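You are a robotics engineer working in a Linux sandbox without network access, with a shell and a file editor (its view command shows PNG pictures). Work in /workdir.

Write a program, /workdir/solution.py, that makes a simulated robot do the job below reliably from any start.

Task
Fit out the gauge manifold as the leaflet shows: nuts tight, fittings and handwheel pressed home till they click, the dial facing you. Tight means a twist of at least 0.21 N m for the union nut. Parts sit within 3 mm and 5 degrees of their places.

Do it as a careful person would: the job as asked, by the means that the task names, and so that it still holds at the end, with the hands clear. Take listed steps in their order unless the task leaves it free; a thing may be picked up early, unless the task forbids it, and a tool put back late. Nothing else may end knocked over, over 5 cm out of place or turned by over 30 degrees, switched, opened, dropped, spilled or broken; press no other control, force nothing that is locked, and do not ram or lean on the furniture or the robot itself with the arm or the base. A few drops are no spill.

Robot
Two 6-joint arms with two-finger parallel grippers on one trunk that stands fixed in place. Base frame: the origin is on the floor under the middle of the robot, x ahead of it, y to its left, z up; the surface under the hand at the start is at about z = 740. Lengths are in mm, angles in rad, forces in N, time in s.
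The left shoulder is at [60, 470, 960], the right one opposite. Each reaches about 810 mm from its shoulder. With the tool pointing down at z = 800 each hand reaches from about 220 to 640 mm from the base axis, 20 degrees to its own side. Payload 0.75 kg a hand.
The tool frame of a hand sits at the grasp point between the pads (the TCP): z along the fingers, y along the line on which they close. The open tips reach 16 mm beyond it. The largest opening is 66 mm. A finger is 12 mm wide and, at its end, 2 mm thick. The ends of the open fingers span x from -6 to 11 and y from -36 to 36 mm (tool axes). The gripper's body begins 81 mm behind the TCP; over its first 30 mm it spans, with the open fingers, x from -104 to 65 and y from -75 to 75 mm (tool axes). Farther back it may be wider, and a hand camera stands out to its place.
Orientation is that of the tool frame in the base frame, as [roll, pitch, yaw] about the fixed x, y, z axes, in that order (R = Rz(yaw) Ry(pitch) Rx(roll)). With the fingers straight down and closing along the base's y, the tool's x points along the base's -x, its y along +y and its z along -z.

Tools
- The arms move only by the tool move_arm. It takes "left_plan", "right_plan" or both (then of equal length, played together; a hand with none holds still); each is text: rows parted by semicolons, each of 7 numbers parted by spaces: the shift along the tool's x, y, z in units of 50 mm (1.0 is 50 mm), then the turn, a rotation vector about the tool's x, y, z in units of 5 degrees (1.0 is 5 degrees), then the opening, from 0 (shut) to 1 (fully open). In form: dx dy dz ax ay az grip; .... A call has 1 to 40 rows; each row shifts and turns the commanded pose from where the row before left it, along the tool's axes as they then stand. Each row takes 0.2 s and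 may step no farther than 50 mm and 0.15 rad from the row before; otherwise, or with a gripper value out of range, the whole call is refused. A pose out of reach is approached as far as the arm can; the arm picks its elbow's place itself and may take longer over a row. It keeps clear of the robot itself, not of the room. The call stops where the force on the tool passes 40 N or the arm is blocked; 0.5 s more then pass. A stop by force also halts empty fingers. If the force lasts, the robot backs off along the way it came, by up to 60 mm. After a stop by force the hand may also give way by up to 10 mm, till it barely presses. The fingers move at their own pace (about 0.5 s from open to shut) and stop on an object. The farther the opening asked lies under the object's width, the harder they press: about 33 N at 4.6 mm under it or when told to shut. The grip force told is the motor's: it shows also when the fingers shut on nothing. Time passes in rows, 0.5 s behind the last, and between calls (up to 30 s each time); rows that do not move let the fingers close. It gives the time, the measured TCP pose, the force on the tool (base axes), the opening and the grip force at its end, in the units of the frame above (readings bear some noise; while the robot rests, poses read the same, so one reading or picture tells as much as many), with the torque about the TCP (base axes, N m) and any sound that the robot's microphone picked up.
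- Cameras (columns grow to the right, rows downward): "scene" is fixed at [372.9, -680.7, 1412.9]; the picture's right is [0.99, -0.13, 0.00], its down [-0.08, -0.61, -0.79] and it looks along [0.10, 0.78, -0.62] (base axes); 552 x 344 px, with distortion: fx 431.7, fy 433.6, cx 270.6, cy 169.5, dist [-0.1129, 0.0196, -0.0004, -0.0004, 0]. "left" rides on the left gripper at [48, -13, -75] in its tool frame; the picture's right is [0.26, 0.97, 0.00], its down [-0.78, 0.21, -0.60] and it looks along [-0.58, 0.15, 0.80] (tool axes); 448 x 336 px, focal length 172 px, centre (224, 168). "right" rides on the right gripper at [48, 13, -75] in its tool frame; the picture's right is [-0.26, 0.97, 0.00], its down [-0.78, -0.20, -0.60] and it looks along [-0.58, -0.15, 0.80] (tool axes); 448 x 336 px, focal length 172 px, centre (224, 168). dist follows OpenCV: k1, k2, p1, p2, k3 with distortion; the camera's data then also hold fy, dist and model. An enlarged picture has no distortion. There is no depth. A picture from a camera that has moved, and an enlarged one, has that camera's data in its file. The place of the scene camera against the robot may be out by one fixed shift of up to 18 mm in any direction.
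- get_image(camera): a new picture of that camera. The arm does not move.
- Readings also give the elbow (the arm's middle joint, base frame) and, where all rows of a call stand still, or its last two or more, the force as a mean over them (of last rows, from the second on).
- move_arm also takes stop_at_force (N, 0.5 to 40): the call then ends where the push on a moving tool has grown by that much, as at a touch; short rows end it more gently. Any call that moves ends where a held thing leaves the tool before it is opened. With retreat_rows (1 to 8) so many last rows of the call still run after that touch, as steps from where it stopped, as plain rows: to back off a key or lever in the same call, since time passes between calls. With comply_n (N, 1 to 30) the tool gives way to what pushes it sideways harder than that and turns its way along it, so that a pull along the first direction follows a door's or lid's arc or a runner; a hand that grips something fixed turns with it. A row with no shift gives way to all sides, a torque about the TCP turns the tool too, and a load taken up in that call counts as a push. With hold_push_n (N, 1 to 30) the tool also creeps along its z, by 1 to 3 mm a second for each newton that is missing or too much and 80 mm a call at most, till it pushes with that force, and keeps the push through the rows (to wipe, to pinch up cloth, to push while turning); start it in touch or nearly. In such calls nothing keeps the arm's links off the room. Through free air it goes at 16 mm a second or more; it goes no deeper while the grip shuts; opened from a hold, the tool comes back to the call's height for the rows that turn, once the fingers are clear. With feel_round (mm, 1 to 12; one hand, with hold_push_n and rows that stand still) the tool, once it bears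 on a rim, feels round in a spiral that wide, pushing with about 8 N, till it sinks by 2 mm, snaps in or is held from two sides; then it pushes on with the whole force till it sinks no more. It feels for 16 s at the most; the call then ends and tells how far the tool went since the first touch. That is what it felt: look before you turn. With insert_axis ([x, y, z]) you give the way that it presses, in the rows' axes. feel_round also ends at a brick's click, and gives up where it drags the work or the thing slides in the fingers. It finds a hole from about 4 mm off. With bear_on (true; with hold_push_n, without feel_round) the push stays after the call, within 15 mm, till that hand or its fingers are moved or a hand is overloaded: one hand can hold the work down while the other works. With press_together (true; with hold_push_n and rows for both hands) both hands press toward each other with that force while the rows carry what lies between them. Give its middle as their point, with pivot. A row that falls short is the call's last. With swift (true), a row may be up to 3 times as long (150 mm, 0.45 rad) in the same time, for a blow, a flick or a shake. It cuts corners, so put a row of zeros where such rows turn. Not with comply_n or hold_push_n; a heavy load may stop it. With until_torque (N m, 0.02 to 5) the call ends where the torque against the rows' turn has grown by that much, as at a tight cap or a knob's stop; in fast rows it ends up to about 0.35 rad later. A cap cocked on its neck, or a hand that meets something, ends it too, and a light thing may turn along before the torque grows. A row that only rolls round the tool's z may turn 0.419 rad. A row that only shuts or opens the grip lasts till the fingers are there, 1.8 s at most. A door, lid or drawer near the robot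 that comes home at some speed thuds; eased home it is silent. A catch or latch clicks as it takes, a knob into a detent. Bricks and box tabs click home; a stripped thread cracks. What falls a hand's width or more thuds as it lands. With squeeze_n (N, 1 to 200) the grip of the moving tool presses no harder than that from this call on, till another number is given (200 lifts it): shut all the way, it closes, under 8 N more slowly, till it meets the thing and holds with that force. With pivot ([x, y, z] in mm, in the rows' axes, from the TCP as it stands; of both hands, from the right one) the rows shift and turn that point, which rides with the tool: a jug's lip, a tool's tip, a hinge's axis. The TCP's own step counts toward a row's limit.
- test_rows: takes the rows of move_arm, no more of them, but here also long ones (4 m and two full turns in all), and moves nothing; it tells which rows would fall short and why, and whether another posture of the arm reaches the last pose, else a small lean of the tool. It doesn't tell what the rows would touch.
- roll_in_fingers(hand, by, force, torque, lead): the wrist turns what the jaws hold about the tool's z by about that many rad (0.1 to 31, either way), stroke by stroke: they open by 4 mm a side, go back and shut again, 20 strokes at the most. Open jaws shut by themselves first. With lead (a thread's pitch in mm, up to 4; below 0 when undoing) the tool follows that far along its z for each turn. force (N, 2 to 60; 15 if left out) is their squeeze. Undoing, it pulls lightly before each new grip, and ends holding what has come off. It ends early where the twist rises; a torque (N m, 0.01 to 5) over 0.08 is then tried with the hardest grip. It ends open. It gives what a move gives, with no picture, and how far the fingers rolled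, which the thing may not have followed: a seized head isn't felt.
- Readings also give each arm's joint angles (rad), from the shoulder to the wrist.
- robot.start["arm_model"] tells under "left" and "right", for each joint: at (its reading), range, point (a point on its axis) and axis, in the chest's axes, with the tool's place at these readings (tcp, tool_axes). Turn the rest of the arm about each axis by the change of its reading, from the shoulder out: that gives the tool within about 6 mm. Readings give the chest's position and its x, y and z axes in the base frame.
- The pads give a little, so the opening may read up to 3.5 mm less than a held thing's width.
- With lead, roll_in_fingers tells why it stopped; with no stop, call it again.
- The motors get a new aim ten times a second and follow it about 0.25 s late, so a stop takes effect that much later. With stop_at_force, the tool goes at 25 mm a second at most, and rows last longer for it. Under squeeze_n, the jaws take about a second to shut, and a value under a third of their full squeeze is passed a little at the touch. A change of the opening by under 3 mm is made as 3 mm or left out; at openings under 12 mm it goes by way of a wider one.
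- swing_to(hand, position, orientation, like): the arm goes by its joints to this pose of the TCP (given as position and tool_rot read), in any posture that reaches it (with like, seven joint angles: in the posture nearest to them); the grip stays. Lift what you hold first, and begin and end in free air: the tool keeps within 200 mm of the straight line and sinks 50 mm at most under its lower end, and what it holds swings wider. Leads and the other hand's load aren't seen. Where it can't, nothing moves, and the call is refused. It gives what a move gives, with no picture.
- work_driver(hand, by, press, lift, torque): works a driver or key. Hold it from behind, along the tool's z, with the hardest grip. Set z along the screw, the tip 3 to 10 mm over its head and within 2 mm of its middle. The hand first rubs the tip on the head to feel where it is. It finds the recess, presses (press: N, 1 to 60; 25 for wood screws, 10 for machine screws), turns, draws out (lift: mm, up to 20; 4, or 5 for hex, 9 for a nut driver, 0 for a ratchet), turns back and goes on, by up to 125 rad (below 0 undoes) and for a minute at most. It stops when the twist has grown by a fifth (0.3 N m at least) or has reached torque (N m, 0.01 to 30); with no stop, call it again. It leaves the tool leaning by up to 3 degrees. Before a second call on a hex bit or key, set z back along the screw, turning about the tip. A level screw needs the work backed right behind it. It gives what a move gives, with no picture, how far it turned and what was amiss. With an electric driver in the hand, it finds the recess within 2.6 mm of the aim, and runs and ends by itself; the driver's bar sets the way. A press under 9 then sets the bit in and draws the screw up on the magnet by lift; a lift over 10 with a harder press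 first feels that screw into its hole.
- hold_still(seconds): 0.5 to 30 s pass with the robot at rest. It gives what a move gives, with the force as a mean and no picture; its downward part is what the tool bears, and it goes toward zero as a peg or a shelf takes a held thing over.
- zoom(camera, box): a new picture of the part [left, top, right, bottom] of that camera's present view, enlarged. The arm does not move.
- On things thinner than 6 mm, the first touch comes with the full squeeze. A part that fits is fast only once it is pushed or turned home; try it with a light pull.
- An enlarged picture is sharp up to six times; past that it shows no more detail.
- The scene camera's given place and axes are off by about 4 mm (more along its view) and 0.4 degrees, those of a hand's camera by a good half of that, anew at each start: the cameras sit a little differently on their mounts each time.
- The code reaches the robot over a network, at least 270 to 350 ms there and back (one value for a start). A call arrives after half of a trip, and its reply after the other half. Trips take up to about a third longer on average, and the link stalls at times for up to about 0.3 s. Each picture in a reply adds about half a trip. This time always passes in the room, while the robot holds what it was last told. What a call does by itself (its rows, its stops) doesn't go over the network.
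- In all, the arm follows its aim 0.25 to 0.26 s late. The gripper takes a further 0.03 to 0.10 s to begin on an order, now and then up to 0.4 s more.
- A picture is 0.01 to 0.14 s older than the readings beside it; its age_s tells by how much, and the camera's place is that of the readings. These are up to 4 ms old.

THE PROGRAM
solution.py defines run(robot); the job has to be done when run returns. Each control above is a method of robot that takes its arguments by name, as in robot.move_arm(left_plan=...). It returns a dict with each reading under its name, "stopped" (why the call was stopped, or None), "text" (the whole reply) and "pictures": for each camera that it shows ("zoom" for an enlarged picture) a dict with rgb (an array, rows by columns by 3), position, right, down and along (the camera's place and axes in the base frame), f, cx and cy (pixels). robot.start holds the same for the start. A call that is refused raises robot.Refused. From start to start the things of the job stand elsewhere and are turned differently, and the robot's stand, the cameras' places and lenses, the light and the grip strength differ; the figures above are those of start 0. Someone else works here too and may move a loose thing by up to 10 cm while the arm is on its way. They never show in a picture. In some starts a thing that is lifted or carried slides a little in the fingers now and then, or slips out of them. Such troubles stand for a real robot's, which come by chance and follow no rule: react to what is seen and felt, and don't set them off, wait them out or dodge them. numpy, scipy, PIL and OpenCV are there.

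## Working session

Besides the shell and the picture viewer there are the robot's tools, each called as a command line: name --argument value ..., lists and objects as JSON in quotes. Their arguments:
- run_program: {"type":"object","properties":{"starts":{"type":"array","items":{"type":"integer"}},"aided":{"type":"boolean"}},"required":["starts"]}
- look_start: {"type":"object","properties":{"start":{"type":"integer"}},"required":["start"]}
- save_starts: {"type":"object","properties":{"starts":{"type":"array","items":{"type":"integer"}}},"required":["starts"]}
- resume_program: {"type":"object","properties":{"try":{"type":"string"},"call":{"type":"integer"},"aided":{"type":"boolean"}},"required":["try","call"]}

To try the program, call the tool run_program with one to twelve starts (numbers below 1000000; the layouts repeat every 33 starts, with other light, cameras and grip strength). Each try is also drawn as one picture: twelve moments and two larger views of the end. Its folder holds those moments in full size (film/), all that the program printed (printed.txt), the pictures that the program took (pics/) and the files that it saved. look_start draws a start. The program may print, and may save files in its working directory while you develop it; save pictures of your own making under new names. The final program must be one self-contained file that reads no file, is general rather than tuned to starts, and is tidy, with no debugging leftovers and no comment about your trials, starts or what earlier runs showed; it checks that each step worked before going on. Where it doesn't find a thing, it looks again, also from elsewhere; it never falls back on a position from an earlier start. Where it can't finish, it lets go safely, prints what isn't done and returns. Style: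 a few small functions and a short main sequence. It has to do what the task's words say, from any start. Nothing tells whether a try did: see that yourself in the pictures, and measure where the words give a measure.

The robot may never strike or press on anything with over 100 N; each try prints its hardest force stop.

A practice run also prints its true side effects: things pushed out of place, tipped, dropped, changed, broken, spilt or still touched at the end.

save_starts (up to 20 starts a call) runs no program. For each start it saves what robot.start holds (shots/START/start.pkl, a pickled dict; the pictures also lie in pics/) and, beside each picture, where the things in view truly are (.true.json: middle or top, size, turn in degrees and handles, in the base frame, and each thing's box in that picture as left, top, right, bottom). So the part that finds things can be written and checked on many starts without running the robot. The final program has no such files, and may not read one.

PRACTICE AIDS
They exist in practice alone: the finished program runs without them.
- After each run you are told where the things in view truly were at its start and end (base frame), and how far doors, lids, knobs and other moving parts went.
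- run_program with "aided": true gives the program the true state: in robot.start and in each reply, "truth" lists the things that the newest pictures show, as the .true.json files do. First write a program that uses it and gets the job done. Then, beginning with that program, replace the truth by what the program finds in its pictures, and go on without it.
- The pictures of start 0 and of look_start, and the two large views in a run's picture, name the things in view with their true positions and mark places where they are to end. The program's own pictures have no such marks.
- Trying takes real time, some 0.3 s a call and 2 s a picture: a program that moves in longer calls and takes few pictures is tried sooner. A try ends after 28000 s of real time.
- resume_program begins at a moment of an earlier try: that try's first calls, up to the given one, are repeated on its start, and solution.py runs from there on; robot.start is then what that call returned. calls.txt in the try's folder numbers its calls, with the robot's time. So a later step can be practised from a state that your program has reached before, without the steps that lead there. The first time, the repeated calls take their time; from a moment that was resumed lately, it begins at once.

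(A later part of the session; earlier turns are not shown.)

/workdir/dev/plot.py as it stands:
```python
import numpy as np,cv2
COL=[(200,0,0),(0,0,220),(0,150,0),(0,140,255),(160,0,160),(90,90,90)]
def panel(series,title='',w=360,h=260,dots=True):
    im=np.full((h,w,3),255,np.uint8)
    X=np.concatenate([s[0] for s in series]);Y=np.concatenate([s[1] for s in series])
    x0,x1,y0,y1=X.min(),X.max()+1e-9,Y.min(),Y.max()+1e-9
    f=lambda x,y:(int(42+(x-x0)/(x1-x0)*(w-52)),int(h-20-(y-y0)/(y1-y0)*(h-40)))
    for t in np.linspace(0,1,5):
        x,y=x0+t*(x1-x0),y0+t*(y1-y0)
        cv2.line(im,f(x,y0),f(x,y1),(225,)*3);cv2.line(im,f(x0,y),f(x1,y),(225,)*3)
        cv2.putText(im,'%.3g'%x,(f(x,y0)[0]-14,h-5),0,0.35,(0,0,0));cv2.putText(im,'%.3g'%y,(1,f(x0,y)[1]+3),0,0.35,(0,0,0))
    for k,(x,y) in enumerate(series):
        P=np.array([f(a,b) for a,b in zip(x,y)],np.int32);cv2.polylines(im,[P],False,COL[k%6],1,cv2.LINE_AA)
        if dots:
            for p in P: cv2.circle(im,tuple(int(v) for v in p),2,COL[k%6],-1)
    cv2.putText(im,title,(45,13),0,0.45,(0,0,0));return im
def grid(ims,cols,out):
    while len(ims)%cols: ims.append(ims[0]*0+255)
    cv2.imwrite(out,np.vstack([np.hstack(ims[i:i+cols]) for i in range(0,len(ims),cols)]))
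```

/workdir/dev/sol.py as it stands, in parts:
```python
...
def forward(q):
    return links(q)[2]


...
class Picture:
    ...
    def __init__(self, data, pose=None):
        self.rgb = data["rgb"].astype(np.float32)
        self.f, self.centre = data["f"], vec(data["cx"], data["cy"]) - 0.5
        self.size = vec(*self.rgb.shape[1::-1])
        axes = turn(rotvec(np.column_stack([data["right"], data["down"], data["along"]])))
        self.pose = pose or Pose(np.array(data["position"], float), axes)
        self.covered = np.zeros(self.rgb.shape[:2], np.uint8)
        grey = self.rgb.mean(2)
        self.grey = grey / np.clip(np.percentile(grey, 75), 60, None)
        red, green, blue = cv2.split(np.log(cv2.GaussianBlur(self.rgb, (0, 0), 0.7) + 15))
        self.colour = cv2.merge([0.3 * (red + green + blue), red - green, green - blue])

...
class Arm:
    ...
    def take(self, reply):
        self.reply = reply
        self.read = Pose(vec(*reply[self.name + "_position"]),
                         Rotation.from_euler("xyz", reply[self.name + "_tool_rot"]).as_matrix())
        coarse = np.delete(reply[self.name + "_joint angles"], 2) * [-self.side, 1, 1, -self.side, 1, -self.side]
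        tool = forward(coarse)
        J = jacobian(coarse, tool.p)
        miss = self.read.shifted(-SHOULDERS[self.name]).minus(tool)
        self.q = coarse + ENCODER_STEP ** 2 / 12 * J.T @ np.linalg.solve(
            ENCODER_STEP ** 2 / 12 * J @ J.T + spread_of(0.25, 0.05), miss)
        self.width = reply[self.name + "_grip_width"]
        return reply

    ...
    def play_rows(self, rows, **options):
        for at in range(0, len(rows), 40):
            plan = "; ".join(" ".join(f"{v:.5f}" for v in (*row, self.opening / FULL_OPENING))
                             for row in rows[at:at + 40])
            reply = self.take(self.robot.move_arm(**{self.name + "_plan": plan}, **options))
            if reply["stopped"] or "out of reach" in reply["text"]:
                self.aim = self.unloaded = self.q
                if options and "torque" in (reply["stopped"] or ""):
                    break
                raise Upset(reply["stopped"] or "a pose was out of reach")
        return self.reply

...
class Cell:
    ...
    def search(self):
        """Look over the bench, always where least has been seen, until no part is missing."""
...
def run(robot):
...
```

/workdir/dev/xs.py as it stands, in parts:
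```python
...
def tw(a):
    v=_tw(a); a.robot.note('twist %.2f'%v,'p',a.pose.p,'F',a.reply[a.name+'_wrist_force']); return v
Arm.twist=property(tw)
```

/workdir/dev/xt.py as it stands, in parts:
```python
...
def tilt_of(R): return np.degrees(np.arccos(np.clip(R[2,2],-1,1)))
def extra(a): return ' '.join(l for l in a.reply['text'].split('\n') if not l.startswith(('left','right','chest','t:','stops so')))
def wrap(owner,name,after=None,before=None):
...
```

```bash
cd /workdir/runs; grep -vE 'spot' 030_start15/log.txt | cut -c1-200 | awk '/STEP 4 /{f=1} f' | grep -vE '^#[0-9]+ (hand|look) nut' | head -120
```

```text
#208 STEP 4 nut dial real 224s
#208 CARRY nut [-70.6,12.2,0.6] tilt 0 left cost 16 tool 14/14 to [0.0,120.0,51.7]
#240 push True 6.8@0/0.9 6.5@0/0.7 4.9@1/0.6 3.7@1/1.0 2.9@1/0.6 2.1@1/0.7 0.5@1/0.2 0.5@1/0.1 0.5@2/0.2 0.5@3/0.2 0.8@4/0.3 0.8@5/0.2 0.8@6/0.3
#244 carried True
#251 stroke left 170/170 False w 30.7  
#261 stroke left 170/170 False w 31.0  
#267 stroke left 170/170 False w 30.1  
#272 stroke left 170/170 False w 30.4  
#288 stroke left 168/170 False w 31.0 9 8 9 13 12 6 7 8 10 12 1 14 
#299 stroke left 26/170 True w 30.1 24 29 31 37 45 
#303 STEP 5 nut sensor real 338s
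#303 CARRY nut [-138.0,-131.5,1.3] tilt 0 right cost 19 tool 16/16 to [0.0,54.0,51.7]
#315 sight None
#328 push True 5.6@0/0.4 3.4@0/0.3 0.9@0/0.2 0.7@0/0.2 0.8@1/0.1 0.8@2/0.1 0.7@3/0.3 0.9@4/0.4 0.7@5/0.3 1.0@6/0.3
#332 carried True
#346 settle 10 [6.5,-4.5,4.8]
#348 !! Upset stopped in row 1 (left hand): the held thing left the tool; the commanded pose is now the measured one
#348 recover 
#358 stroke left 120/120 False w 30.7  
#364 stroke left 119/120 False w 30.1  
#369 stroke left 120/120 False w 30.4  
#374 stroke left 120/120 False w 30.4  
#379 stroke left 120/120 False w 30.1  
#384 stroke left 120/120 False w 30.4  
#397 stroke left 120/120 False w 30.1 2 -3 -1 1 7 -2 6 11 6 
#407 stroke left 73/120 True w 30.4 3 -4 -1 -2 39 37 
#411 STEP 6 nut vent real 488s
#411 CARRY nut [-180.9,-210.4,1.5] tilt 0 right cost 6 tool 4/4 to [0.0,-12.0,51.7]
#424 sight None
#439 push True 4.9@0/1.4 4.3@0/0.8 0.5@0/0.2 0.5@0/0.2 0.4@1/0.2 0.5@2/0.4 0.1@3/0.4 0.1@3/0.3 0.5@4/0.5 0.1@5/0.5 0.1@5/0.5 0.1@6/0.5
#443 carried True
#451 stroke right 170/170 False w 30.1  
#456 stroke right 170/170 False w 31.0  
#461 stroke right 170/170 False w 30.7  
#468 stroke right 169/170 False w 30.1  
#484 stroke right 168/170 False w 31.0 9 5 2 3 13 2 10 8 11 5 7 5 
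#500 stroke right 87/170 True w 30.4 9 10 4 11 10 48 44 
#504 STEP 7 nut hose real 613s
#504 CARRY nut [-50.3,-60.6,1.8] tilt 0 right cost 1 tool 0/0 to [0.0,-78.0,51.7]
#532 push True 6.8@0/0.3 5.8@0/0.6 4.2@0/0.3 3.9@0/0.3 1.8@1/0.2 0.2@1/0.1 0.2@1/0.1 0.2@2/0.2 0.2@3/0.1 0.3@4/0.1 0.2@5/0.1 0.2@6/0.4
#536 carried True
#543 stroke right 170/170 False w 31.0  
#550 stroke right 170/170 False w 30.1  
#555 stroke right 170/170 False w 30.1  
#561 stroke right 170/170 False w 31.0  
#579 stroke right 168/170 False w 30.1 -0 5 2 2 11 4 7 10 10 10 6 5 
#593 stroke right 57/170 True w 30.4 18 29 26 25 20 8 46 36 
#597 STEP 8 hose None real 732s
#597 CARRY hose [110.0,30.0,4.0] tilt 0 right cost 41 tool 30/30 to [0.0,-78.0,38.0]
#599 sight None
#600 look hose n126 s0.81 True at [110.2,30.3,4.6] moved [0.2,0.3,0.6] tilt 0.2 
#617 draw 3.8@-0/0.5 2.4@-0/0.9 3.5@-2/0.7 7.1@-3/0.9 8.7@-2/0.9 8.7@-1/1.0 10.2@-2/0.7 14.1@-4/0.5 15.7@-2/1.2 16.9@-1/0.9 19.7@-2/0.9 21.4@-1/1.3 22.7@-1/0.5
#619 hand hose n127 s0.82 moved(tool) [0.1,-0.0,0.5] [-0.1,0.5,0.0] w 16.6
#622 hand hose n134 s0.87 moved(tool) [-0.1,0.0,0.4] [-0.1,0.1,0.0] w 16.6
#633 settle 10 [0.3,1.1,-0.1]
#659 push False 30.3@0/0.7 29.1@1/0.3 28.7@1/0.5 26.8@2/0.3 26.1@2/0.1 25.3@2/0.3 23.5@2/1.1 20.5@2/1.6 16.7@2/1.6 13.0@2/1.2 10.6@2/0.8 10.5@2/0.6 10.3@3/0.6 10.3@4/0.5 5.0@5/2.1 0.7@5/1.9 0.4@5/1.8 
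#663 look hose n109 s0.73 True at [-1.9,-79.1,38.7] moved [2.4,2.5,5.5] tilt 2.0 
#663 carried False
#663 CARRY hose [-1.9,-79.1,38.7] tilt 2 right cost 1 tool 2/0 to [0.0,-78.0,38.0]
#666 look hose n116 s0.82 True at [-0.6,-78.3,41.0] moved [1.3,0.9,2.3] tilt 0.4 
#685 push True 2.8@0/0.4 2.5@0/0.4 2.6@1/0.3 2.7@2/0.1 2.6@3/0.3 2.6@4/0.2 2.6@5/0.3 2.6@6/0.2 2.5@8/0.6 2.6@10/0.5 2.6@12/0.5 0.8@15/0.8 0.8@15/0.8 -1.1@19/0.9!heard: snap
#689 look hose n119 s0.85 True at [-0.1,-78.2,38.7] moved [-0.1,-0.2,0.7] tilt 0.2 
#689 carried True
#689 STEP 9 vent None real 831s
#689 CARRY vent [110.0,-110.0,4.0] tilt 0 right cost 12 tool 12/12 to [0.0,-12.0,38.0]
#691 sight None
#692 look vent n85 s0.94 True at [110.7,-109.6,5.5] moved [0.7,0.4,1.5] tilt 0.3 
#713 draw 0.6@-0/0.7 1.4@-2/0.7 3.6@-3/0.5 3.8@-2/0.2 6.0@-3/0.9 6.6@-2/0.9 9.9@-3/0.7 10.4@-2/1.0 13.3@-3/0.3 14.1@-2/0.1 15.6@-3/0.1 18.2@-4/0.6 19.0@-2/0.3 23.3@-4/0.6
#715 hand vent n83 s0.90 moved(tool) [1.5,0.1,1.8] [-0.1,0.9,0.0] w 24.0
#718 hand vent n89 s0.97 moved(tool) [-0.1,0.2,-0.3] [-0.2,-0.2,0.0] w 24.0
#728 settle 10 [-0.1,-0.5,7.0]
#746 push True 23.1@0/0.0 23.1@0/0.1 21.4@1/0.2 19.2@1/0.3 16.7@1/0.3 10.9@1/2.2 5.8@1/2.9 1.7@1/1.9 1.4@1/0.7 1.2@2/0.4 1.3@3/0.4 1.3@4/0.5 1.3@5/0.5 1.2@6/0.3 1.1@8/0.3 1.0@10/0.9 0.9@12/1.5 -0.5@15
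#750 look vent n81 s0.95 True at [0.0,-12.3,38.1] moved [0.0,-0.3,0.1] tilt 0.3 
#750 carried True
#750 STEP 10 dial None real 891s
#750 CARRY dial [110.0,-40.0,4.0] tilt 0 right cost 48 tool 24/24 to [0.0,120.0,38.0]
#752 sight None
#753 look dial n138 s0.95 True at [110.4,-40.1,3.3] moved [0.4,-0.1,-0.7] tilt 0.3 yaw 0.1
#769 draw 0.7@-0/1.5 3.5@-2/0.9 6.8@-1/0.9 8.5@-0/1.0 11.2@-0/0.9 12.6@-0/1.1 14.9@-2/0.5 17.1@-1/0.8 18.6@-0/0.2 19.3@-0/1.1 23.2@-2/0.7 25.4@-1/1.1
#771 hand dial n116 s0.82 moved(tool) [0.7,0.9,-1.1] [-0.7,0.5,0.3] w 47.4
#774 hand dial n133 s0.94 moved(tool) [-1.5,-0.0,0.9] [-0.1,-0.5,-0.1] w 47.4
#787 settle 10 [-0.3,0.9,0.9]
#807 push True 33.0@0/2.9 33.8@1/2.1 27.2@2/2.3 23.3@2/2.0 10.9@2/1.8 4.6@2/3.1 4.9@2/2.2 0.8@3/2.1 0.3@3/2.0 -0.2@3/1.9 -0.3@3/1.6 -0.1@4/1.6 0.1@5/1.7 -0.1@6/1.6 -0.4@8/1.8 -0.6@10/1.8 -0.2@12/2.7 -
#811 look dial n138 s0.95 True at [0.7,119.5,38.3] moved [0.7,-0.5,0.3] tilt 0.4 yaw -0.5
#811 carried True
#811 STEP 11 sensor None real 956s
#811 CARRY sensor [110.0,100.0,4.0] tilt 0 left cost 34 tool 24/24 to [0.0,54.0,38.0]
#815 look sensor n168 s0.95 True at [110.9,99.9,5.1] moved [0.9,-0.1,1.1] tilt 0.4 
#832 draw -0.1@-0/0.6 1.4@-2/0.2 2.9@-1/0.4 3.6@-0/0.7 5.2@-2/0.6 5.5@-1/0.6 7.7@-2/0.7 8.8@-1/0.8 9.2@-3/0.5 10.3@-4/0.6 11.1@-6/1.0 11.8@-7/1.3 27.7@-9/6.2
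#834 hand sensor n163 s0.93 moved(tool) [4.9,0.5,-1.2] [-0.4,4.1,0.2] w 28.8
#837 hand sensor n166 s0.95 moved(tool) [0.0,-0.0,-0.1] [0.0,-0.1,-0.0] w 28.8
#865 push True 27.7@0/0.7 26.9@0/0.6 26.8@0/0.5 25.9@1/0.7 25.2@1/0.8 24.9@1/1.0 23.0@2/0.8 19.5@2/1.0 15.5@2/0.7 12.4@2/0.8 7.6@2/1.4 3.7@2/1.8 1.1@2/1.6 1.1@2/0.7 1.0@3/0.9 1.1@4/0.8 1.0@5/1.1 1.3@6
#869 look sensor n157 s0.93 True at [-0.2,54.0,37.5] moved [-0.2,0.0,-0.5] tilt 0.2 
#869 carried True
#869 STEP 12 handwheel None real 1012s
#869 CARRY handwheel [-142.3,-59.4,1.2] tilt 0 right cost 1 tool 0/0 to [0.0,-140.0,49.5]
#873 look handwheel n137 s0.77 True at [-143.8,-59.5,0.1] moved [-1.5,-0.1,-1.1] tilt 0.5 
#879 hand handwheel n87 s0.77 moved(tool) [-0.3,-0.0,-0.1] [-0.1,-0.3,0.3] w 30.4
#882 hand handwheel n93 s0.83 moved(tool) [0.1,0.0,-0.1] [-0.0,0.2,0.0] w 30.4
#902 push True 13.4@0/2.2 11.5@0/1.3 11.2@0/0.8 10.7@1/1.0 10.2@1/1.0 10.0@1/0.8 10.0@2/0.9 9.6@3/0.7 6.0@4/0.8 1.0@4/0.8 0.9@4/0.5 0.9@5/0.9 0.9@6/0.7 0.9@8/0.7 0.9@10/0.7 0.8@12/0.7 0.7@15/0.7 -0.2@
#906 look handwheel n143 s0.82 True at [0.2,-140.4,49.6] moved [0.2,-0.4,0.1] tilt 0.3 
#906 carried True
#907 END real 1046s
```

View /workdir/runs/030_start15/film.png

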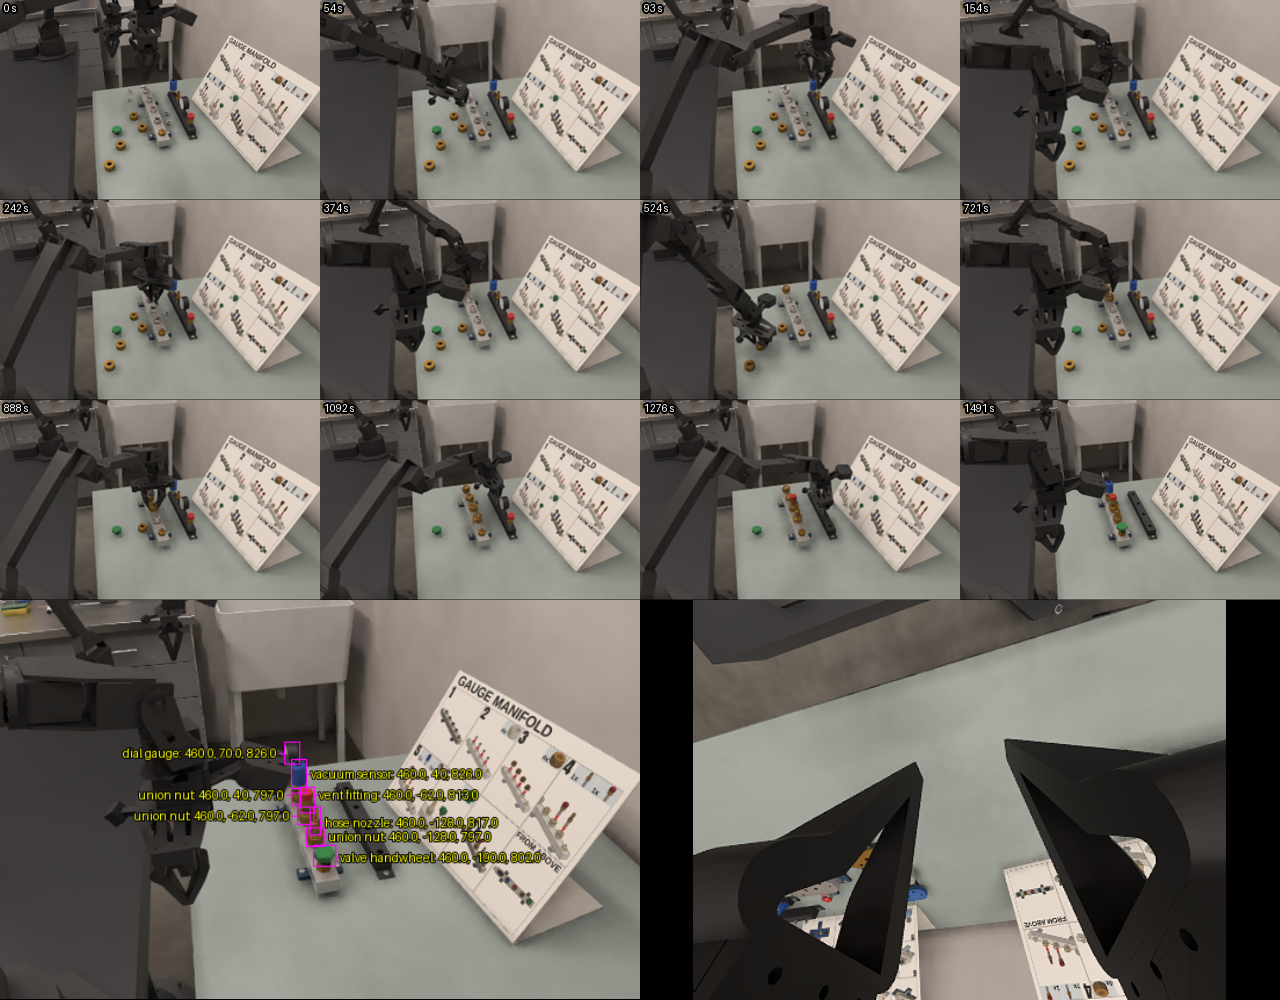

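```bash
cd /workdir/runs; cat > ../dev/lg.sh <<'E'
#!/bin/bash
# lg.sh run from-call to-call : compact log
awk -v a=$2 -v b=${3:-99999} '{n=substr($1,2)+0} n>=a&&n<=b' /workdir/runs/$1/log.txt | sed -E 's/stopped in row [0-9]+ \((left|right) hand\): //; s/the force on the tool passed its limit at/FORCE/; s/ \(the readings are from after the stop\)//; s/; the commanded pose is now the measured one//' | awk '{ if (length($0)>230) print substr($0,1,120) " ... " substr($0,length($0)-104); else print }'
E
chmod +x ../dev/lg.sh; for s in 0 7 14 15; do echo == $s; grep -E 'push|carried False|!!' 030_start$s/log.txt | awk '{n=substr($1,2)+0} n<235' | cut -c1-190; done; echo; ../dev/lg.sh 030_start0 500 545; echo;  ../dev/lg.sh 030_start7 385
```

```text
== 0
#107 push True 4.1@0/0.8 3.4@0/0.9 3.4@0/0.9 3.3@1/0.4 2.5@2/0.9 2.6@2/0.7 2.6@3/0.7 2.0@4/0.8 1.9@4/0.8 1.9@5/0.5 1.6@6/0.8 1.5@8/0.7 0.3@10/0.8 0.3@10/0.8
#138 push True 8.0@0/1.7 5.4@1/1.4 3.5@1/0.3 2.7@1/0.4 2.9@1/0.7 1.9@2/0.5 1.8@2/0.4 1.8@3/0.6 1.8@4/0.6 1.8@5/0.6 1.8@6/0.6 0.7@8/0.6 0.6@8/0.3 0.7@8/0.6
#174 push True 6.7@0/0.3 4.9@0/0.9 4.0@0/1.1 3.9@0/1.0 3.7@1/0.3 3.5@2/0.4 3.4@3/0.3 2.6@4/0.3 2.8@4/0.4 1.8@5/0.4 1.5@5/0.3 1.4@6/0.5 1.2@8/0.5 1.2@10/0.5 0.6@12/0.9 0.5@12/0.9
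#204 push True 7.1@0/0.2 4.0@1/0.6 3.9@1/0.6 4.0@2/0.6 3.8@3/0.4 2.3@4/0.7 1.9@4/1.0 1.7@5/0.7 0.5@6/0.5 0.5@6/0.5 0.6@8/0.5 0.2@8/0.6 0.5@8/0.7
== 7
#99 push True 5.5@0/1.0 3.5@0/0.6 3.5@0/0.5 3.2@1/0.6 3.2@2/0.3 2.4@3/0.2 1.8@3/0.5 1.8@3/0.5 1.2@4/0.8 1.2@4/0.4 1.2@5/0.5 0.3@6/0.3 0.3@6/0.3 0.3@8/0.3 0.5@8/0.5
#138 push True 5.9@0/1.4 4.4@0/1.8 4.2@0/1.4 4.1@1/1.3 4.1@2/1.4 3.7@3/1.4 3.5@3/1.3 3.3@4/1.1 3.2@5/1.1 3.2@6/0.8 2.1@8/0.7 2.1@8/0.7 1.8@10/0.5 1.7@12/0.5 0.7@15/0.8 0.5@15/0.8
#172 push True 4.2@0/0.8 4.2@0/0.7 4.1@1/0.7 3.9@2/0.6 3.9@3/0.8 2.6@4/0.7 2.6@4/0.7 2.1@5/0.8 2.1@5/0.4 1.4@6/0.8 1.3@6/0.8 1.3@8/0.6 1.2@10/0.9 1.1@12/0.9 0.8@15/1.2
#209 push True 4.4@0/0.3 4.6@0/0.6 4.4@1/0.4 4.6@2/0.3 2.7@3/0.1 2.7@3/0.1 2.2@4/0.1 2.2@4/0.1 2.1@5/0.2 2.1@6/0.3 2.1@8/0.4 1.9@10/0.4 1.0@12/0.4 1.1@12/0.3 0.9@15/0.3
#227 !! Upset stopped in row 4 (left hand): the held thing left the tool; the commanded pose is now the measured one
== 14
#85 push True 8.3@0/0.3 6.2@1/0.8 4.2@1/1.2 4.3@1/0.9 4.4@2/0.7 3.7@3/0.5 3.5@3/0.8 3.7@4/0.5 3.7@5/0.1 2.0@6/0.8 2.0@6/0.8 1.9@8/0.7 1.3@10/0.4 0.7@10/0.4 1.0@10/0.4
#119 push True 7.6@0/0.4 5.0@1/0.1 3.9@1/0.4 3.8@1/0.4 3.1@2/0.2 3.0@2/0.2 2.9@3/0.5 2.3@4/0.3 2.3@4/0.4 2.3@5/0.4 2.1@6/0.2 2.0@8/0.3 1.7@10/0.4 1.2@12/0.2 0.4@12/0.4 0.5@12/0.3
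#154 push True 4.9@0/1.3 4.0@0/1.2 3.6@0/0.7 3.4@1/0.8 3.1@2/0.2 3.2@3/0.1 2.1@4/0.4 1.9@4/0.2 1.5@5/0.2 1.4@5/0.2 0.9@6/0.3 1.1@6/0.4 1.2@8/0.4 1.1@10/0.4 0.5@12/0.9 0.6@12/0.6
#175 push True -0.1@0/0.3 -0.2@0/0.4 -0.3@1/0.5 -0.3@2/0.5
#210 push True 7.1@0/0.1 4.7@1/0.7 3.9@1/0.1 3.8@1/0.1 4.0@2/0.2 4.0@3/0.2 3.7@4/0.2 2.3@5/1.1 1.8@5/1.1 1.9@5/0.8 1.9@6/0.8 1.3@8/0.9 0.9@8/0.5 0.7@8/0.7
== 15
#91 push True 4.2@0/1.1 4.2@0/1.2 4.3@1/0.8 4.1@2/0.7 3.1@3/0.2 2.9@3/0.3 2.4@4/0.6 2.3@4/0.6 2.0@5/0.4 2.0@6/0.5 2.0@8/0.4 1.3@10/0.6 1.4@10/0.9 0.7@12/0.4 0.7@12/0.4
#127 push True 4.3@0/0.2 4.2@0/0.1 4.0@1/0.1 3.7@2/0.4 3.6@3/0.3 3.3@4/0.3 2.1@5/0.7 2.0@5/0.7 2.1@6/0.8 2.0@8/0.7 1.3@10/0.8 0.8@10/0.6 0.8@10/0.6
#163 push True 5.2@0/0.6 4.4@0/0.5 4.4@0/0.4 4.3@1/0.4 3.9@2/0.5 3.9@3/0.4 4.0@4/0.4 3.1@5/0.4 3.1@5/0.4 2.5@6/0.3 2.2@6/0.2 2.0@8/0.3 2.0@10/0.1 0.8@12/0.3 0.9@12/0.1
#204 push True 7.4@0/0.9 7.3@1/0.4 5.7@2/0.6 4.3@2/1.4 3.7@2/1.2 3.7@2/1.2 3.8@3/0.6 3.7@4/0.5 2.8@5/1.1 2.8@5/1.1 2.4@6/1.3 2.0@8/1.5 2.0@8/1.2 1.6@10/1.4 1.8@12/1.3 1.1@15/1.5 0.8@15/1.3

#506 stroke right 93/140 True w 30.4 9 17 28 28 3 1 7 38 46 
#510 look nut n95 s0.83 True at [-0.4,-11.9,47.6] moved [-0.4,0.1,-0.2] tilt 0.3 
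#510 STEP 7 nut hose real 618s
#510 CARRY nut [37.6,-19.5,0.5] tilt 0 right cost 41 tool 12/12 to [0.0,-78.0,51.7]
#513 look nut n7 s0.54 False at [40.7,-16.8,0.7] moved [3.1,2.7,0.2] tilt 0.2 
#513 !! Upset the nut is not where it was
#513 recover 
#518 look nut n73 s0.81 True at [36.1,-20.0,0.7] moved [-1.5,-0.4,0.2] tilt 0.2 
#518 searched v110,-110 d110,-40 h110,30 s110,100 h-162,-143 n36,-20 missing []
#518 CARRY nut [36.1,-20.0,0.7] tilt 0 right cost 45 tool 12/12 to [0.0,-78.0,51.7]
#521 look nut n0 s0.00 False at [36.1,-20.0,0.7] moved [0.0,0.0,0.0] tilt 0.2 
#521 !! Upset the nut is not where it was
#521 recover 
#526 look nut n59 s0.91 True at [36.2,-19.9,0.8] moved [0.1,0.1,0.2] tilt 0.3 
#526 searched v110,-110 d110,-40 h110,30 s110,100 h-162,-143 n36,-20 missing []
#526 CARRY nut [36.2,-19.9,0.8] tilt 0 right cost 45 tool 12/12 to [0.0,-78.0,51.7]
#528 sight None
#529 look nut n0 s0.00 False at [36.2,-19.9,0.8] moved [0.0,0.0,0.0] tilt 0.3 
#529 !! Upset the nut is not where it was
#529 recover 
#534 look nut n67 s0.89 True at [36.1,-20.2,1.2] moved [-0.2,-0.3,0.4] tilt 0.3 
#534 searched v110,-110 d110,-40 h110,30 s110,100 h-162,-143 n36,-20 missing []
#534 CARRY nut [36.1,-20.2,1.2] tilt 0 right cost 45 tool 12/12 to [0.0,-78.0,51.7]
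#537 look nut n0 s0.00 False at [36.1,-20.2,1.2] moved [0.0,0.0,0.0] tilt 0.3 
#537 !! Upset the nut is not where it was
#537 recover 
#542 look nut n53 s0.83 True at [36.3,-19.8,1.1] moved [0.2,0.4,-0.1] tilt 0.3 
#542 searched v110,-110 d110,-40 h110,30 s110,100 h-162,-143 n36,-20 missing []
#542 CARRY nut [36.3,-19.8,1.1] tilt 0 right cost 44 tool 12/12 to [0.0,-78.0,51.7]
#544 sight None
#545 look nut n0 s0.00 False at [36.3,-19.8,1.1] moved [0.0,0.0,0.0] tilt 0.3 
#545 !! Upset the nut is not where it was
#545 recover 

#395 stroke left 168/170 False w 30.0 6 8 8 13 4 7 2 1 -1 2 11 6 
#404 stroke left 26/170 True w 31.1 29 26 31 35 32 
#408 look nut n110 s0.88 True at [-0.3,54.2,48.1] moved [-0.3,0.2,0.1] tilt 0.4 
#408 STEP 6 nut vent real 466s
#408 CARRY nut [55.3,-220.7,0.1] tilt 0 right cost 39 tool 28/28 to [0.0,-12.0,51.7]
#411 sight None
#412 look nut n147 s0.89 True at [55.2,-221.7,-0.0] moved [-0.2,-1.0,-0.1] tilt 0.5 
#417 hand nut n111 s0.86 moved(tool) [-0.3,0.0,-0.0] [0.1,-0.0,-0.1] w 31.3
#419 sight None
#420 hand nut n107 s0.83 moved(tool) [-0.3,-0.1,0.3] [0.1,-0.6,-0.0] w 31.3
#431 settle 10 [-1.3,-2.3,7.2]
#432 !! Upset FORCE 40 N
#432 recover 
#433 !! Upset FORCE 40 N
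#434 !! Upset FORCE 40 N
#435 !! Upset FORCE 40 N
#435 !! Failed the hand could not be freed
#435 recover 
#438 END real 505s
```

```bash
cd /workdir/runs; ../dev/lg.sh 030_start14 600 | head -70
```

```text
#601 stroke right 101/170 True w 30.9 7 6 10 10 14 7 35 40 
#605 look nut n106 s0.87 True at [-0.1,-78.1,47.8] moved [-0.1,-0.1,0.0] tilt 0.0 
#605 STEP 8 hose None real 729s
#605 CARRY hose [110.0,30.0,4.0] tilt 0 left cost 39 tool 36/36 to [0.0,-78.0,38.0]
#608 sight None
#609 look hose n109 s0.70 True at [110.4,30.1,2.9] moved [0.4,0.1,-1.1] tilt 1.3 
#636 draw 0.1@-0/0.3 0.5@-2/0.2 3.6@-3/0.9 3.9@-2/0.8 5.9@-3/0.2 7.8@-2/0.5 9.5@-1/0.6 9.2@-0/0.2 11.2@-2/0.5 11.6@-1/0. ... .8@-3/0.8 15.2@-1/0.3 16.3@-3/0.6 17.9@-4/0.7 19.6@-2/0.8 20.6@-1/0.2 23.1@-3/1.3 24.1@-1/0.7 25.5@-3/0.9
#638 hand hose n110 s0.71 moved(tool) [-1.9,0.3,0.1] [-0.1,-1.8,0.1] w 16.7
#641 hand hose n114 s0.73 moved(tool) [-0.1,0.0,0.6] [0.1,0.3,-0.1] w 16.7
#670 push True 29.3@0/0.7 28.9@0/0.7 26.9@1/0.3 26.1@1/0.3 26.0@1/0.3 25.9@2/0.3 25.2@3/0.6 21.9@3/1.4 16.6@3/1.3 12.8@3 ... 0.4@8/0.1 -0.5@10/0.1 -0.6@12/0.5 -0.7@15/0.6 -3.5@19/3.6 -3.7@19/3.9 -4.9@24/5.0 -6.3@24/5.5!heard: snap
#674 look hose n111 s0.75 True at [0.3,-78.6,37.1] moved [0.3,-0.6,-0.9] tilt 0.2 
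#674 carried True
#674 STEP 9 vent None real 811s
#674 CARRY vent [110.0,-110.0,4.0] tilt 0 right cost 20 tool 18/18 to [0.0,-12.0,38.0]
#677 sight None
#678 look vent n84 s0.92 True at [110.2,-109.6,3.5] moved [0.2,0.4,-0.5] tilt 0.1 
#697 draw 0.3@-0/0.3 1.4@-2/1.3 2.2@-3/0.6 2.8@-4/0.6 5.8@-6/0.6 6.0@-3/0.6 8.7@-4/0.6 8.9@-2/0.6 9.3@-4/0.5 13.0@-5/0.8 13.6@-3/0.7 14.6@-4/1.3 17.9@-6/1.2 19.7@-3/0.8 20.2@-1/0.8 25.6@-3/1.4
#699 hand vent n78 s0.83 moved(tool) [0.7,-0.3,0.7] [0.2,0.5,-0.1] w 23.9
#702 hand vent n81 s0.88 moved(tool) [-0.0,0.0,-0.2] [-0.0,-0.1,0.0] w 23.9
#737 push True 31.1@0/1.6 29.7@1/0.8 27.0@1/0.5 23.6@1/0.8 23.0@1/1.5 15.7@1/0.9 12.2@1/1.1 10.8@1/1.2 9.9@1/1.5 9.7@1/1 ... 1.2 0.2@6/0.3 0.1@8/0.5 0.0@10/0.2 0.1@12/0.5 -0.4@15/2.1 -0.9@15/2.4 -1.2@15/2.8 -2.5@19/2.2!heard: snap
#741 look vent n77 s0.87 True at [-0.3,-11.8,39.0] moved [-0.3,0.2,1.0] tilt 0.9 
#741 carried True
#741 STEP 10 dial None real 881s
#741 CARRY dial [110.0,-40.0,4.0] tilt 0 right cost 67 tool 36/36 to [0.0,120.0,38.0]
#743 sight None
#744 look dial n142 s0.91 True at [110.3,-40.1,4.3] moved [0.3,-0.1,0.3] tilt 0.9 yaw 0.1
#770 draw 0.8@-0/0.8 1.0@-2/0.9 2.0@-3/0.8 4.6@-4/0.5 4.3@-2/0.5 7.1@-4/1.0 7.3@-2/0.6 9.3@-3/1.1 9.6@-2/0.5 10.8@-3/0.3 ... .0@-4/0.7 15.6@-5/0.7 15.7@-3/0.9 17.4@-4/0.8 17.1@-2/0.9 18.3@-4/0.9 19.4@-5/0.8 20.5@-7/1.0 30.6@-8/3.7
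#772 hand dial n140 s0.92 moved(tool) [-0.0,-1.1,1.4] [0.9,-0.9,-0.2] w 47.5
#775 hand dial n136 s0.89 moved(tool) [-0.1,0.1,-0.0] [-0.0,-0.1,-0.0] w 47.5
#798 !! Upset FORCE 40 N
#798 recover 27.3@0/1.1 22.2@0/0.3 23.3@0/1.3 22.4@1/0.8 22.2@1/0.8 18.5@2/0.4 13.9@2/0.3 4.0@2/1.5 1.8@2/1.1 1.6@2/0.4 1.3@3/0.5 1.1@4/0.7 1.5@5/0.4 1.3@6/0.5 1.4@8/0.3 1.3@10/1.1 1.2@12/1.3
#799 !! Upset FORCE 40 N
#800 !! Upset FORCE 41 N
#801 !! Upset FORCE 40 N
#801 !! Failed the hand could not be freed
#801 recover 
#802 !! Upset FORCE 42 N
#803 !! Upset FORCE 40 N
#804 !! Upset FORCE 40 N
#804 !! Failed the hand could not be freed
#805 !! Upset FORCE 40 N
#805 recover 
#806 !! Upset FORCE 40 N
#807 !! Upset FORCE 40 N
#808 !! Upset FORCE 40 N
#808 !! Failed the hand could not be freed
#808 END real 952s
```

```bash
cd /workdir/runs; cat > ../dev/sp.py <<'E'
import sys,re
# sp.py run from to : compact spy lines
t=open(f'/workdir/runs/{sys.argv[1]}/spy.txt').read(); a,b=int(sys.argv[2]),int(sys.argv[3])
for blk in re.split(r'\n(?=#\d+ )','\n'+t)[1:]:
    n=int(blk.split()[0][1:])
    if not a<=n<=b: continue
    L=blk.split('\n'); side='left' if 'left' in L[0] else 'right'
    g=lambda k:next((l.split(': ',1)[1].replace(' ','') for l in L if l.startswith(f'{side}_{k}')),'')
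    if 'move_arm' not in L[0] and 'swing' not in L[0]: print(L[0][:24]); continue
    goal=next((l for l in L if l.startswith('>> goal')),''); goal=re.sub(r'\s+',' ',goal[goal.find('miss'):]).replace('[ ','[')
    ex=' '.join(l for l in L[1:] if not l.startswith(('left','right','chest','t:','stops so','>>')))[:150]
    print(f'#{n}',side[0],re.search(r'(\d+) rows',L[0]).group(1) if 'rows' in L[0] else '',g('position'),'F',g('wrist_force'),'w',g('grip_width'),goal if len(sys.argv)>4 else goal[goal.find('reach'):],ex)
E
python3 ../dev/sp.py 030_start7 418 438 v; python3 ../dev/sp.py 030_start14 774 803
```

```text
#418 r 17 [452.8,92.8,831.6] F [-3.5,-4.4,2.6] w 31.3 miss [0.17 0.29 -0.03 -0.23 0.42 0.04] read-aim [0.06 0.86 -0.39 -0.22 0.88 -0.1 ] sense [0 1 1 0 -1 0] reach 591 
#419 get_image {'camera'
#420 zoom {'camera': 'ri
#421 r 3 [453.8,95.3,828.2] F [-4.3,-6.6,2.3] w 31.3 miss [0.21 -0.04 -0.08 -0.22 -0.15 0.05] read-aim [0.21 0.67 0.04 -0.32 0.52 0.09] sense [-1 1 -1 1 -1 -1] reach 593 
#422 r 2 [453.2,94.6,822.3] F [2.8,3.4,2.9] w 31.3 miss [0.1 -0.05 0.41 0.39 -0.52 -0.17] read-aim [0.21 0.64 0.28 0.14 -0.06 -0.2 ] sense [-1 1 0 0 0 0] reach 592 
#423 r 2 [454.1,94.1,823.1] F [-11.1,-15.6,-1.0] w 31.3 miss [0.15 -0.01 -0.12 -0.38 0.07 0.19] read-aim [0.31 1.44 0.11 -0.22 0.46 -0.04] sense [-1 0 0 0 1 0] reach 592 
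#424 r 2 [455.3,94.9,826.3] F [6.3,9.6,0.7] w 31.3 miss [0.02 0.02 -0.56 0.05 0.15 -0.11] read-aim [0.25 1.69 -0.46 -0.16 0.58 -0.16] sense [-1 0 0 0 1 0] reach 592 
#425 r 2 [454.7,93.2,816.7] F [-6.4,-9.6,2.5] w 31.3 miss [0.02 1.27 -1.44 0.01 0.86 0.11] read-aim [0.26 1.94 -1.91 -0.15 1.37 -0.05] sense [-1 1 0 0 1 0] reach 592 
#426 r 2 [456.6,95.8,816.0] F [5.7,11.0,8.3] w 30.5 miss [-0.01 -0.12 -1.54 -0. 1.09 -0.01] read-aim [0.24 2.62 -1.95 -0.16 2.23 -0.06] sense [-1 0 1 0 -1 0] reach 591 
#427 r 2 [456.4,95.8,816.1] F [8.1,13.1,5.9] w 30.5 miss [-0.01 -0.5 -0.47 0. 0.11 0.01] read-aim [0.17 2.36 -1.66 -0.15 1.79 -0.05] sense [0 0 1 0 -1 0] reach 590 
#428 r 2 [456.2,95.6,816.2] F [1.8,4.5,0.5] w 30.5 miss [-0.01 -0.3 0.61 -0. -1.32 -0.01] read-aim [0.15 2.13 -0.87 -0.15 0.22 -0.07] sense [0 0 0 0 1 0] reach 591 
#429 r 2 [456.1,95.6,816.2] F [14.8,22.5,-0.2] w 30.5 miss [-0.02 -0.18 0.4 0.11 -1.16 -0.11] read-aim [0.13 1.97 -0.42 -0.05 -0.28 -0.17] sense [0 0 0 0 1 0] reach 591 
#430 r 2 [455.7,95.1,816.5] F [-3.4,-5.9,-6.3] w 30.5 miss [-0.01 0. -0.11 0.12 -0.57 -0.28] read-aim [0.11 1.98 -0.51 0.07 -0.27 -0.45] sense [0 0 0 0 1 0] reach 591 
#431 r 2 [455.8,95.1,816.4] F [16.7,23.9,-3.0] w 30.5 miss [0.02 0.01 0.02 -0. -0.8 -0.02] read-aim [0.26 2. -0.49 0.07 -0.78 -0.47] sense [-1 0 0 0 1 0] reach 591 
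#432 r 2 [455.4,94.6,816.8] F [-1.0,-1.2,-3.2] w 30.5  stopped in row 2 (right hand): the force on the tool passed its limit at 40 N (the readings are from after the stop); the commanded pose is now the me
#433 r 25 [452.8,90.5,818.8] F [-15.2,-23.1,-3.0] w 30.5  stopped in row 5 (right hand): the force on the tool passed its limit at 40 N (the readings are from after the stop); the commanded pose is now the me
#434 r 24 [449.0,83.9,820.9] F [-21.7,-33.5,3.3] w 28.4  stopped in row 4 (right hand): the force on the tool passed its limit at 40 N (the readings are from after the stop); the commanded pose is now the me
#435 r 24 [441.3,75.8,817.6] F [-9.3,-11.7,-0.9] w 0.0  stopped in row 4 (right hand): the force on the tool passed its limit at 40 N (the readings are from after the stop); the commanded pose is now the me
#436 r 2 [441.8,75.5,818.2] F [1.0,1.2,0.3] w 10.0  
#437 r 5 [442.1,73.6,868.2] F [-0.1,-0.2,-7.0] w 10.0 miss [-0.03 -2.07 1.1 -0.02 0.43 -0.11] read-aim [-0.08 1.53 0.18 -0.21 0.04 0.04] sense [0 -1 -1 0 1 0] reach 592 
#438 r 34 [262.3,-407.5,980.9] F [-0.7,-0.1,5.0] w 10.0 miss [-1.08 -1.95 1.21 1.24 -0.27 -0.8 ] read-aim [-0.92 -1.68 0.33 1.14 -0.24 -0.92] sense [0 1 1 0 -1 0] reach 302 
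#774 get_image {'camera'
#775 zoom {'camera': 'ri
#776 r 4 [459.3,114.7,893.6] F [-15.6,-26.0,-2.7] w 47.5 reach 598 
#777 r 2 [460.2,115.6,886.7] F [17.8,26.8,-1.6] w 47.5 reach 596 
#778 r 2 [460.1,115.3,884.1] F [-7.1,-11.1,-6.5] w 47.5 reach 596 
#779 r 2 [460.9,116.6,884.2] F [15.5,22.6,0.5] w 47.5 reach 596 
#780 r 2 [460.4,116.3,889.9] F [7.9,10.9,0.6] w 47.5 reach 596 
#781 r 2 [460.0,115.6,887.0] F [-4.9,-5.2,0.9] w 47.5 reach 596 
#782 r 2 [460.1,115.7,882.2] F [17.9,27.5,-1.9] w 47.5 reach 595 
#783 r 2 [461.0,116.0,882.6] F [0.0,-0.6,6.2] w 47.5 reach 595 
#784 r 2 [461.1,115.8,882.1] F [-3.2,-7.4,2.3] w 47.5 reach 595 
#785 r 2 [461.1,115.9,881.6] F [2.4,3.8,4.2] w 47.5 reach 595 
#786 r 2 [460.3,115.5,878.3] F [-11.2,-18.3,0.3] w 47.5 reach 595 
#787 r 2 [461.1,115.4,873.5] F [-18.0,-26.4,-1.4] w 47.5 reach 595 
#788 r 2 [460.2,115.0,863.8] F [20.5,29.7,-3.4] w 47.5 reach 593 
#789 r 2 [460.1,115.3,861.4] F [16.3,25.2,-0.6] w 47.5 reach 592 
#790 r 2 [460.9,115.4,861.1] F [9.9,17.1,10.3] w 47.5 reach 592 
#791 r 2 [461.0,115.4,861.0] F [6.8,10.3,10.6] w 47.5 reach 592 
#792 r 2 [461.1,115.4,861.1] F [-14.4,-22.7,4.6] w 47.5 reach 592 
#793 r 2 [460.8,115.0,861.1] F [-10.5,-17.3,4.8] w 47.5 reach 592 
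#794 r 2 [460.8,115.0,861.1] F [0.9,2.1,8.4] w 47.5 reach 592 
#795 r 2 [460.9,115.0,861.0] F [4.8,8.3,11.0] w 47.5 reach 592 
#796 r 2 [460.5,114.8,861.1] F [-6.7,-11.5,8.7] w 47.5 reach 591 
#797 r 2 [460.5,114.8,860.9] F [13.9,19.8,15.2] w 47.5 reach 591 
#798 r 2 [460.2,114.4,860.3] F [-14.6,-22.5,-5.6] w 47.5  heard: snap stopped in row 2 (right hand): the force on the tool passed its limit at 40 N (the readings are from after the stop); the commanded pose i
#799 r 27 [460.1,114.2,860.4] F [-12.8,-20.3,-6.0] w 47.5  stopped in row 3 (right hand): the force on the tool passed its limit at 40 N (the readings are from after the stop); the commanded pose is now the me
#800 r 27 [459.4,114.1,861.0] F [-9.0,-12.9,-4.2] w 47.6  stopped in row 3 (right hand): the force on the tool passed its limit at 41 N (the readings are from after the stop); the commanded pose is now the me
#801 r 27 [459.6,114.2,861.0] F [9.8,15.9,2.1] w 47.5  stopped in row 3 (right hand): the force on the tool passed its limit at 40 N (the readings are from after the stop); the commanded pose is now the me
#802 r 27 [459.4,113.9,861.8] F [11.3,17.9,2.4] w 47.5  stopped in row 4 (right hand): the force on the tool passed its limit at 42 N (the readings are from after the stop); the commanded pose is now the me
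#803 r 27 [459.1,113.6,862.0] F [-9.7,-14.8,-6.0] w 47.5  stopped in row 3 (right hand): the force on the tool passed its limit at 40 N (the readings are from after the stop); the commanded pose is now the me
```

```bash
cd /workdir/dev; cat > t_reach.py <<'E'
from vis import *
import re,glob
rows=[]
for f in [g for a in sys.argv[1:] for g in glob.glob(f'/workdir/runs/{a}_*/spy.txt')]:
    B=re.split(r'\n(?=#\d+ )','\n'+open(f).read())[1:]; run=[]
    for blk in B:
        m=re.search(r'>> goal \[(.*?)\] miss \[(.*?)\].*reach (\d+)',blk); side='left' if 'left' in blk.split('\n')[0] else 'right'
        if m and "'2 rows'" in blk.split('\n')[0]:
            q,d=(np.radians(np.array(m.group(i).split(),float)) for i in(1,2)); e=forward(q+d).p-forward(q).p
            F=np.array(re.search(side+r'_wrist_force: \[(.*?)\]',blk).group(1).split(','),float)
            run.append((int(m.group(3)),np.hypot(*e[:2]),e[2],np.linalg.norm(F)))
        else: run=[] if '>> settle' not in blk else run
        s=re.search(r'>> settle (\d+)',blk)
        if s: rows+=run[-int(s.group(1)):] if int(s.group(1)) else []; run=[]
R=np.array(rows)
for lo,hi in((0,450),(450,500),(500,530),(530,550),(550,565),(565,575),(575,585),(585,592),(592,606)):
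    r=R[(R[:,0]>=lo)&(R[:,0]<hi)]
    if len(r): print(lo,hi,len(r),'lat rms %.2f max %.1f | z rms %.2f min %.1f max %.1f | F rms %.0f max %.0f'%(np.sqrt((r[:,1]**2).mean()),r[:,1].max(),np.sqrt((r[:,2]**2).mean()),r[:,2].min(),r[:,2].max(),np.sqrt((r[:,3]**2).mean()),r[:,3].max()))
E
python3 t_reach.py 030 029; python3 sp.py 030_start15 333 349 v; grep -c . ../runs/030_start0/log.txt; grep -h 'settle\|!!' ../runs/030_start{0,7,14}/log.txt | grep -v 'not where\|FORCE\|force on' | cut -c1-120 | head -30
```

```text
0 450 43 lat rms 1.02 max 2.5 | z rms 0.53 min -1.3 max 1.3 | F rms 5 max 11
450 500 63 lat rms 1.21 max 5.2 | z rms 1.06 min -6.6 max 1.8 | F rms 7 max 14
500 530 74 lat rms 1.05 max 3.7 | z rms 1.37 min -2.4 max 3.6 | F rms 8 max 21
530 550 130 lat rms 1.26 max 4.7 | z rms 3.14 min -2.4 max 25.9 | F rms 14 max 32
550 565 145 lat rms 1.37 max 3.5 | z rms 1.64 min -4.3 max 4.6 | F rms 15 max 34
565 575 85 lat rms 4.64 max 19.5 | z rms 2.21 min -5.3 max 4.2 | F rms 17 max 35
575 585 46 lat rms 1.61 max 3.2 | z rms 2.58 min -4.0 max 5.1 | F rms 20 max 33
585 592 7 lat rms 2.36 max 3.0 | z rms 5.27 min 0.2 max 10.2 | F rms 18 max 29
592 606 112 lat rms 2.58 max 7.6 | z rms 5.30 min -15.0 max 12.4 | F rms 20 max 36
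#333 r 32 [262.1,-393.6,983.0] F [1.2,0.8,6.2] w 41.0 miss [0.02 -0.86 -0.01 -0.24 -0.27 -0.22] read-aim [-0.03 -0.12 0.11 0.15 0.02 -0.19] sense [0 1 1 0 -1 0] reach 305 
#334 l 36 [456.3,8.2,831.9] F [-13.4,19.6,1.2] w 41.3 miss [-0.06 -1.81 4.41 -0.1 -1.96 -0.44] read-aim [0.09 -1.85 5.14 -0.01 -1.79 0.3 ] sense [0 1 -1 0 -1 -1] reach 602 
#335 get_image {'camera'
#336 l 4 [457.2,7.4,812.8] F [-14.7,19.2,1.6] w 41.3 miss [-0.06 -0.37 1.64 -0.02 -0.46 -0.11] read-aim [-0.02 -1.31 4.08 -0.03 -1.27 0.42] sense [1 1 -1 1 -1 -1] reach 601 
#337 l 2 [460.7,2.6,814.7] F [-12.3,15.8,0.1] w 41.3 miss [-0.07 0.02 -0.4 -0.08 -0.17 -0.11] read-aim [-0.06 -0.49 3.51 -0.03 -1.21 0.19] sense [1 0 0 0 -1 0] reach 601 
#338 l 2 [458.8,5.2,808.0] F [9.4,-12.6,-1.6] w 41.3 miss [-0.09 -0.2 1.7 0.08 -1.39 -0.3 ] read-aim [-0.11 -0.45 5.16 0.07 -2.71 -0.14] sense [1 0 0 0 1 0] reach 601 
#339 l 2 [456.1,9.0,805.7] F [12.6,-17.7,-1.6] w 41.6 miss [0.01 -0.09 2.48 -0.12 -1.02 0.12] read-aim [-0.06 -0.47 4.92 -0.04 -3.03 -0.03] sense [1 0 -1 0 1 0] reach 600 
#340 l 2 [453.7,9.4,803.4] F [5.4,-10.9,-3.1] w 41.9 miss [-0.15 -0.04 2.85 -0.09 -1.07 -0.01] read-aim [-0.21 -0.49 5.29 -0.12 -3.21 -0.04] sense [1 0 -1 0 1 0] reach 600 
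#341 l 2 [453.6,9.4,803.5] F [0.7,-4.5,-3.4] w 41.9 miss [-0.17 -0.01 2.64 -0.09 -0.89 0.01] read-aim [-0.31 -0.49 5.08 -0.21 -3.03 -0.04] sense [1 0 -1 0 1 0] reach 600 
#342 l 2 [453.5,9.5,803.6] F [14.6,-22.4,-1.9] w 41.9 miss [-0.2 -0.09 2.76 -0. -0.89 -0. ] read-aim [-0.43 -0.58 5.2 -0.21 -3.04 -0.04] sense [1 0 -1 0 1 0] reach 600 
#343 l 2 [453.5,9.6,803.6] F [14.0,-24.2,-2.0] w 41.9 miss [-0.2 0. 2.79 0. -1. 0. ] read-aim [-0.53 -0.58 5.23 -0.21 -3.14 -0.04] sense [1 0 -1 0 1 0] reach 600 
#344 l 2 [453.6,9.3,807.5] F [-10.2,10.6,-3.6] w 41.9 miss [-0.26 0.12 1.82 -0. -0.06 -0.01] read-aim [-0.69 -0.46 4.27 -0.21 -2.2 -0.05] sense [1 0 -1 0 1 0] reach 600 
#345 l 2 [453.6,9.1,808.6] F [-11.0,9.7,-3.8] w 41.9 miss [-0.22 0.03 1.81 -0.02 0.01 0.02] read-aim [-0.78 -0.43 4.25 -0.23 -2.13 -0.03] sense [1 0 -1 0 1 0] reach 600 
#346 l 2 [453.9,9.2,809.5] F [4.7,-13.4,-0.1] w 41.6 miss [-0.17 -0.04 1.85 -0.2 0.02 0.05] read-aim [-0.84 -0.46 4.29 -0.43 -2.11 0.02] sense [1 0 -1 0 1 0] reach 600 
#347 l 2 [446.2,2.3,810.0] F [-3.9,-11.5,1.5] w 22.1  
#348 l 19 [440.2,-0.2,815.6] F [-15.1,21.8,0.3] w 0.0  stopped in row 1 (left hand): the held thing left the tool; the commanded pose is now the measured one
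#349 l 2 [440.7,-0.5,816.8] F [6.2,-10.7,2.4] w 9.9  
197
#619 !! Failed fitting the nut did not succeed
#227 !! Upset stopped in row 4 (left hand): the held thing left the tool; the commanded pose is now the measured one
#255 settle 10 [-0.0,0.5,0.5]
#431 settle 10 [-1.3,-2.3,7.2]
#435 !! Failed the hand could not be freed
#801 !! Failed the hand could not be freed
#804 !! Failed the hand could not be freed
#808 !! Failed the hand could not be freed
```

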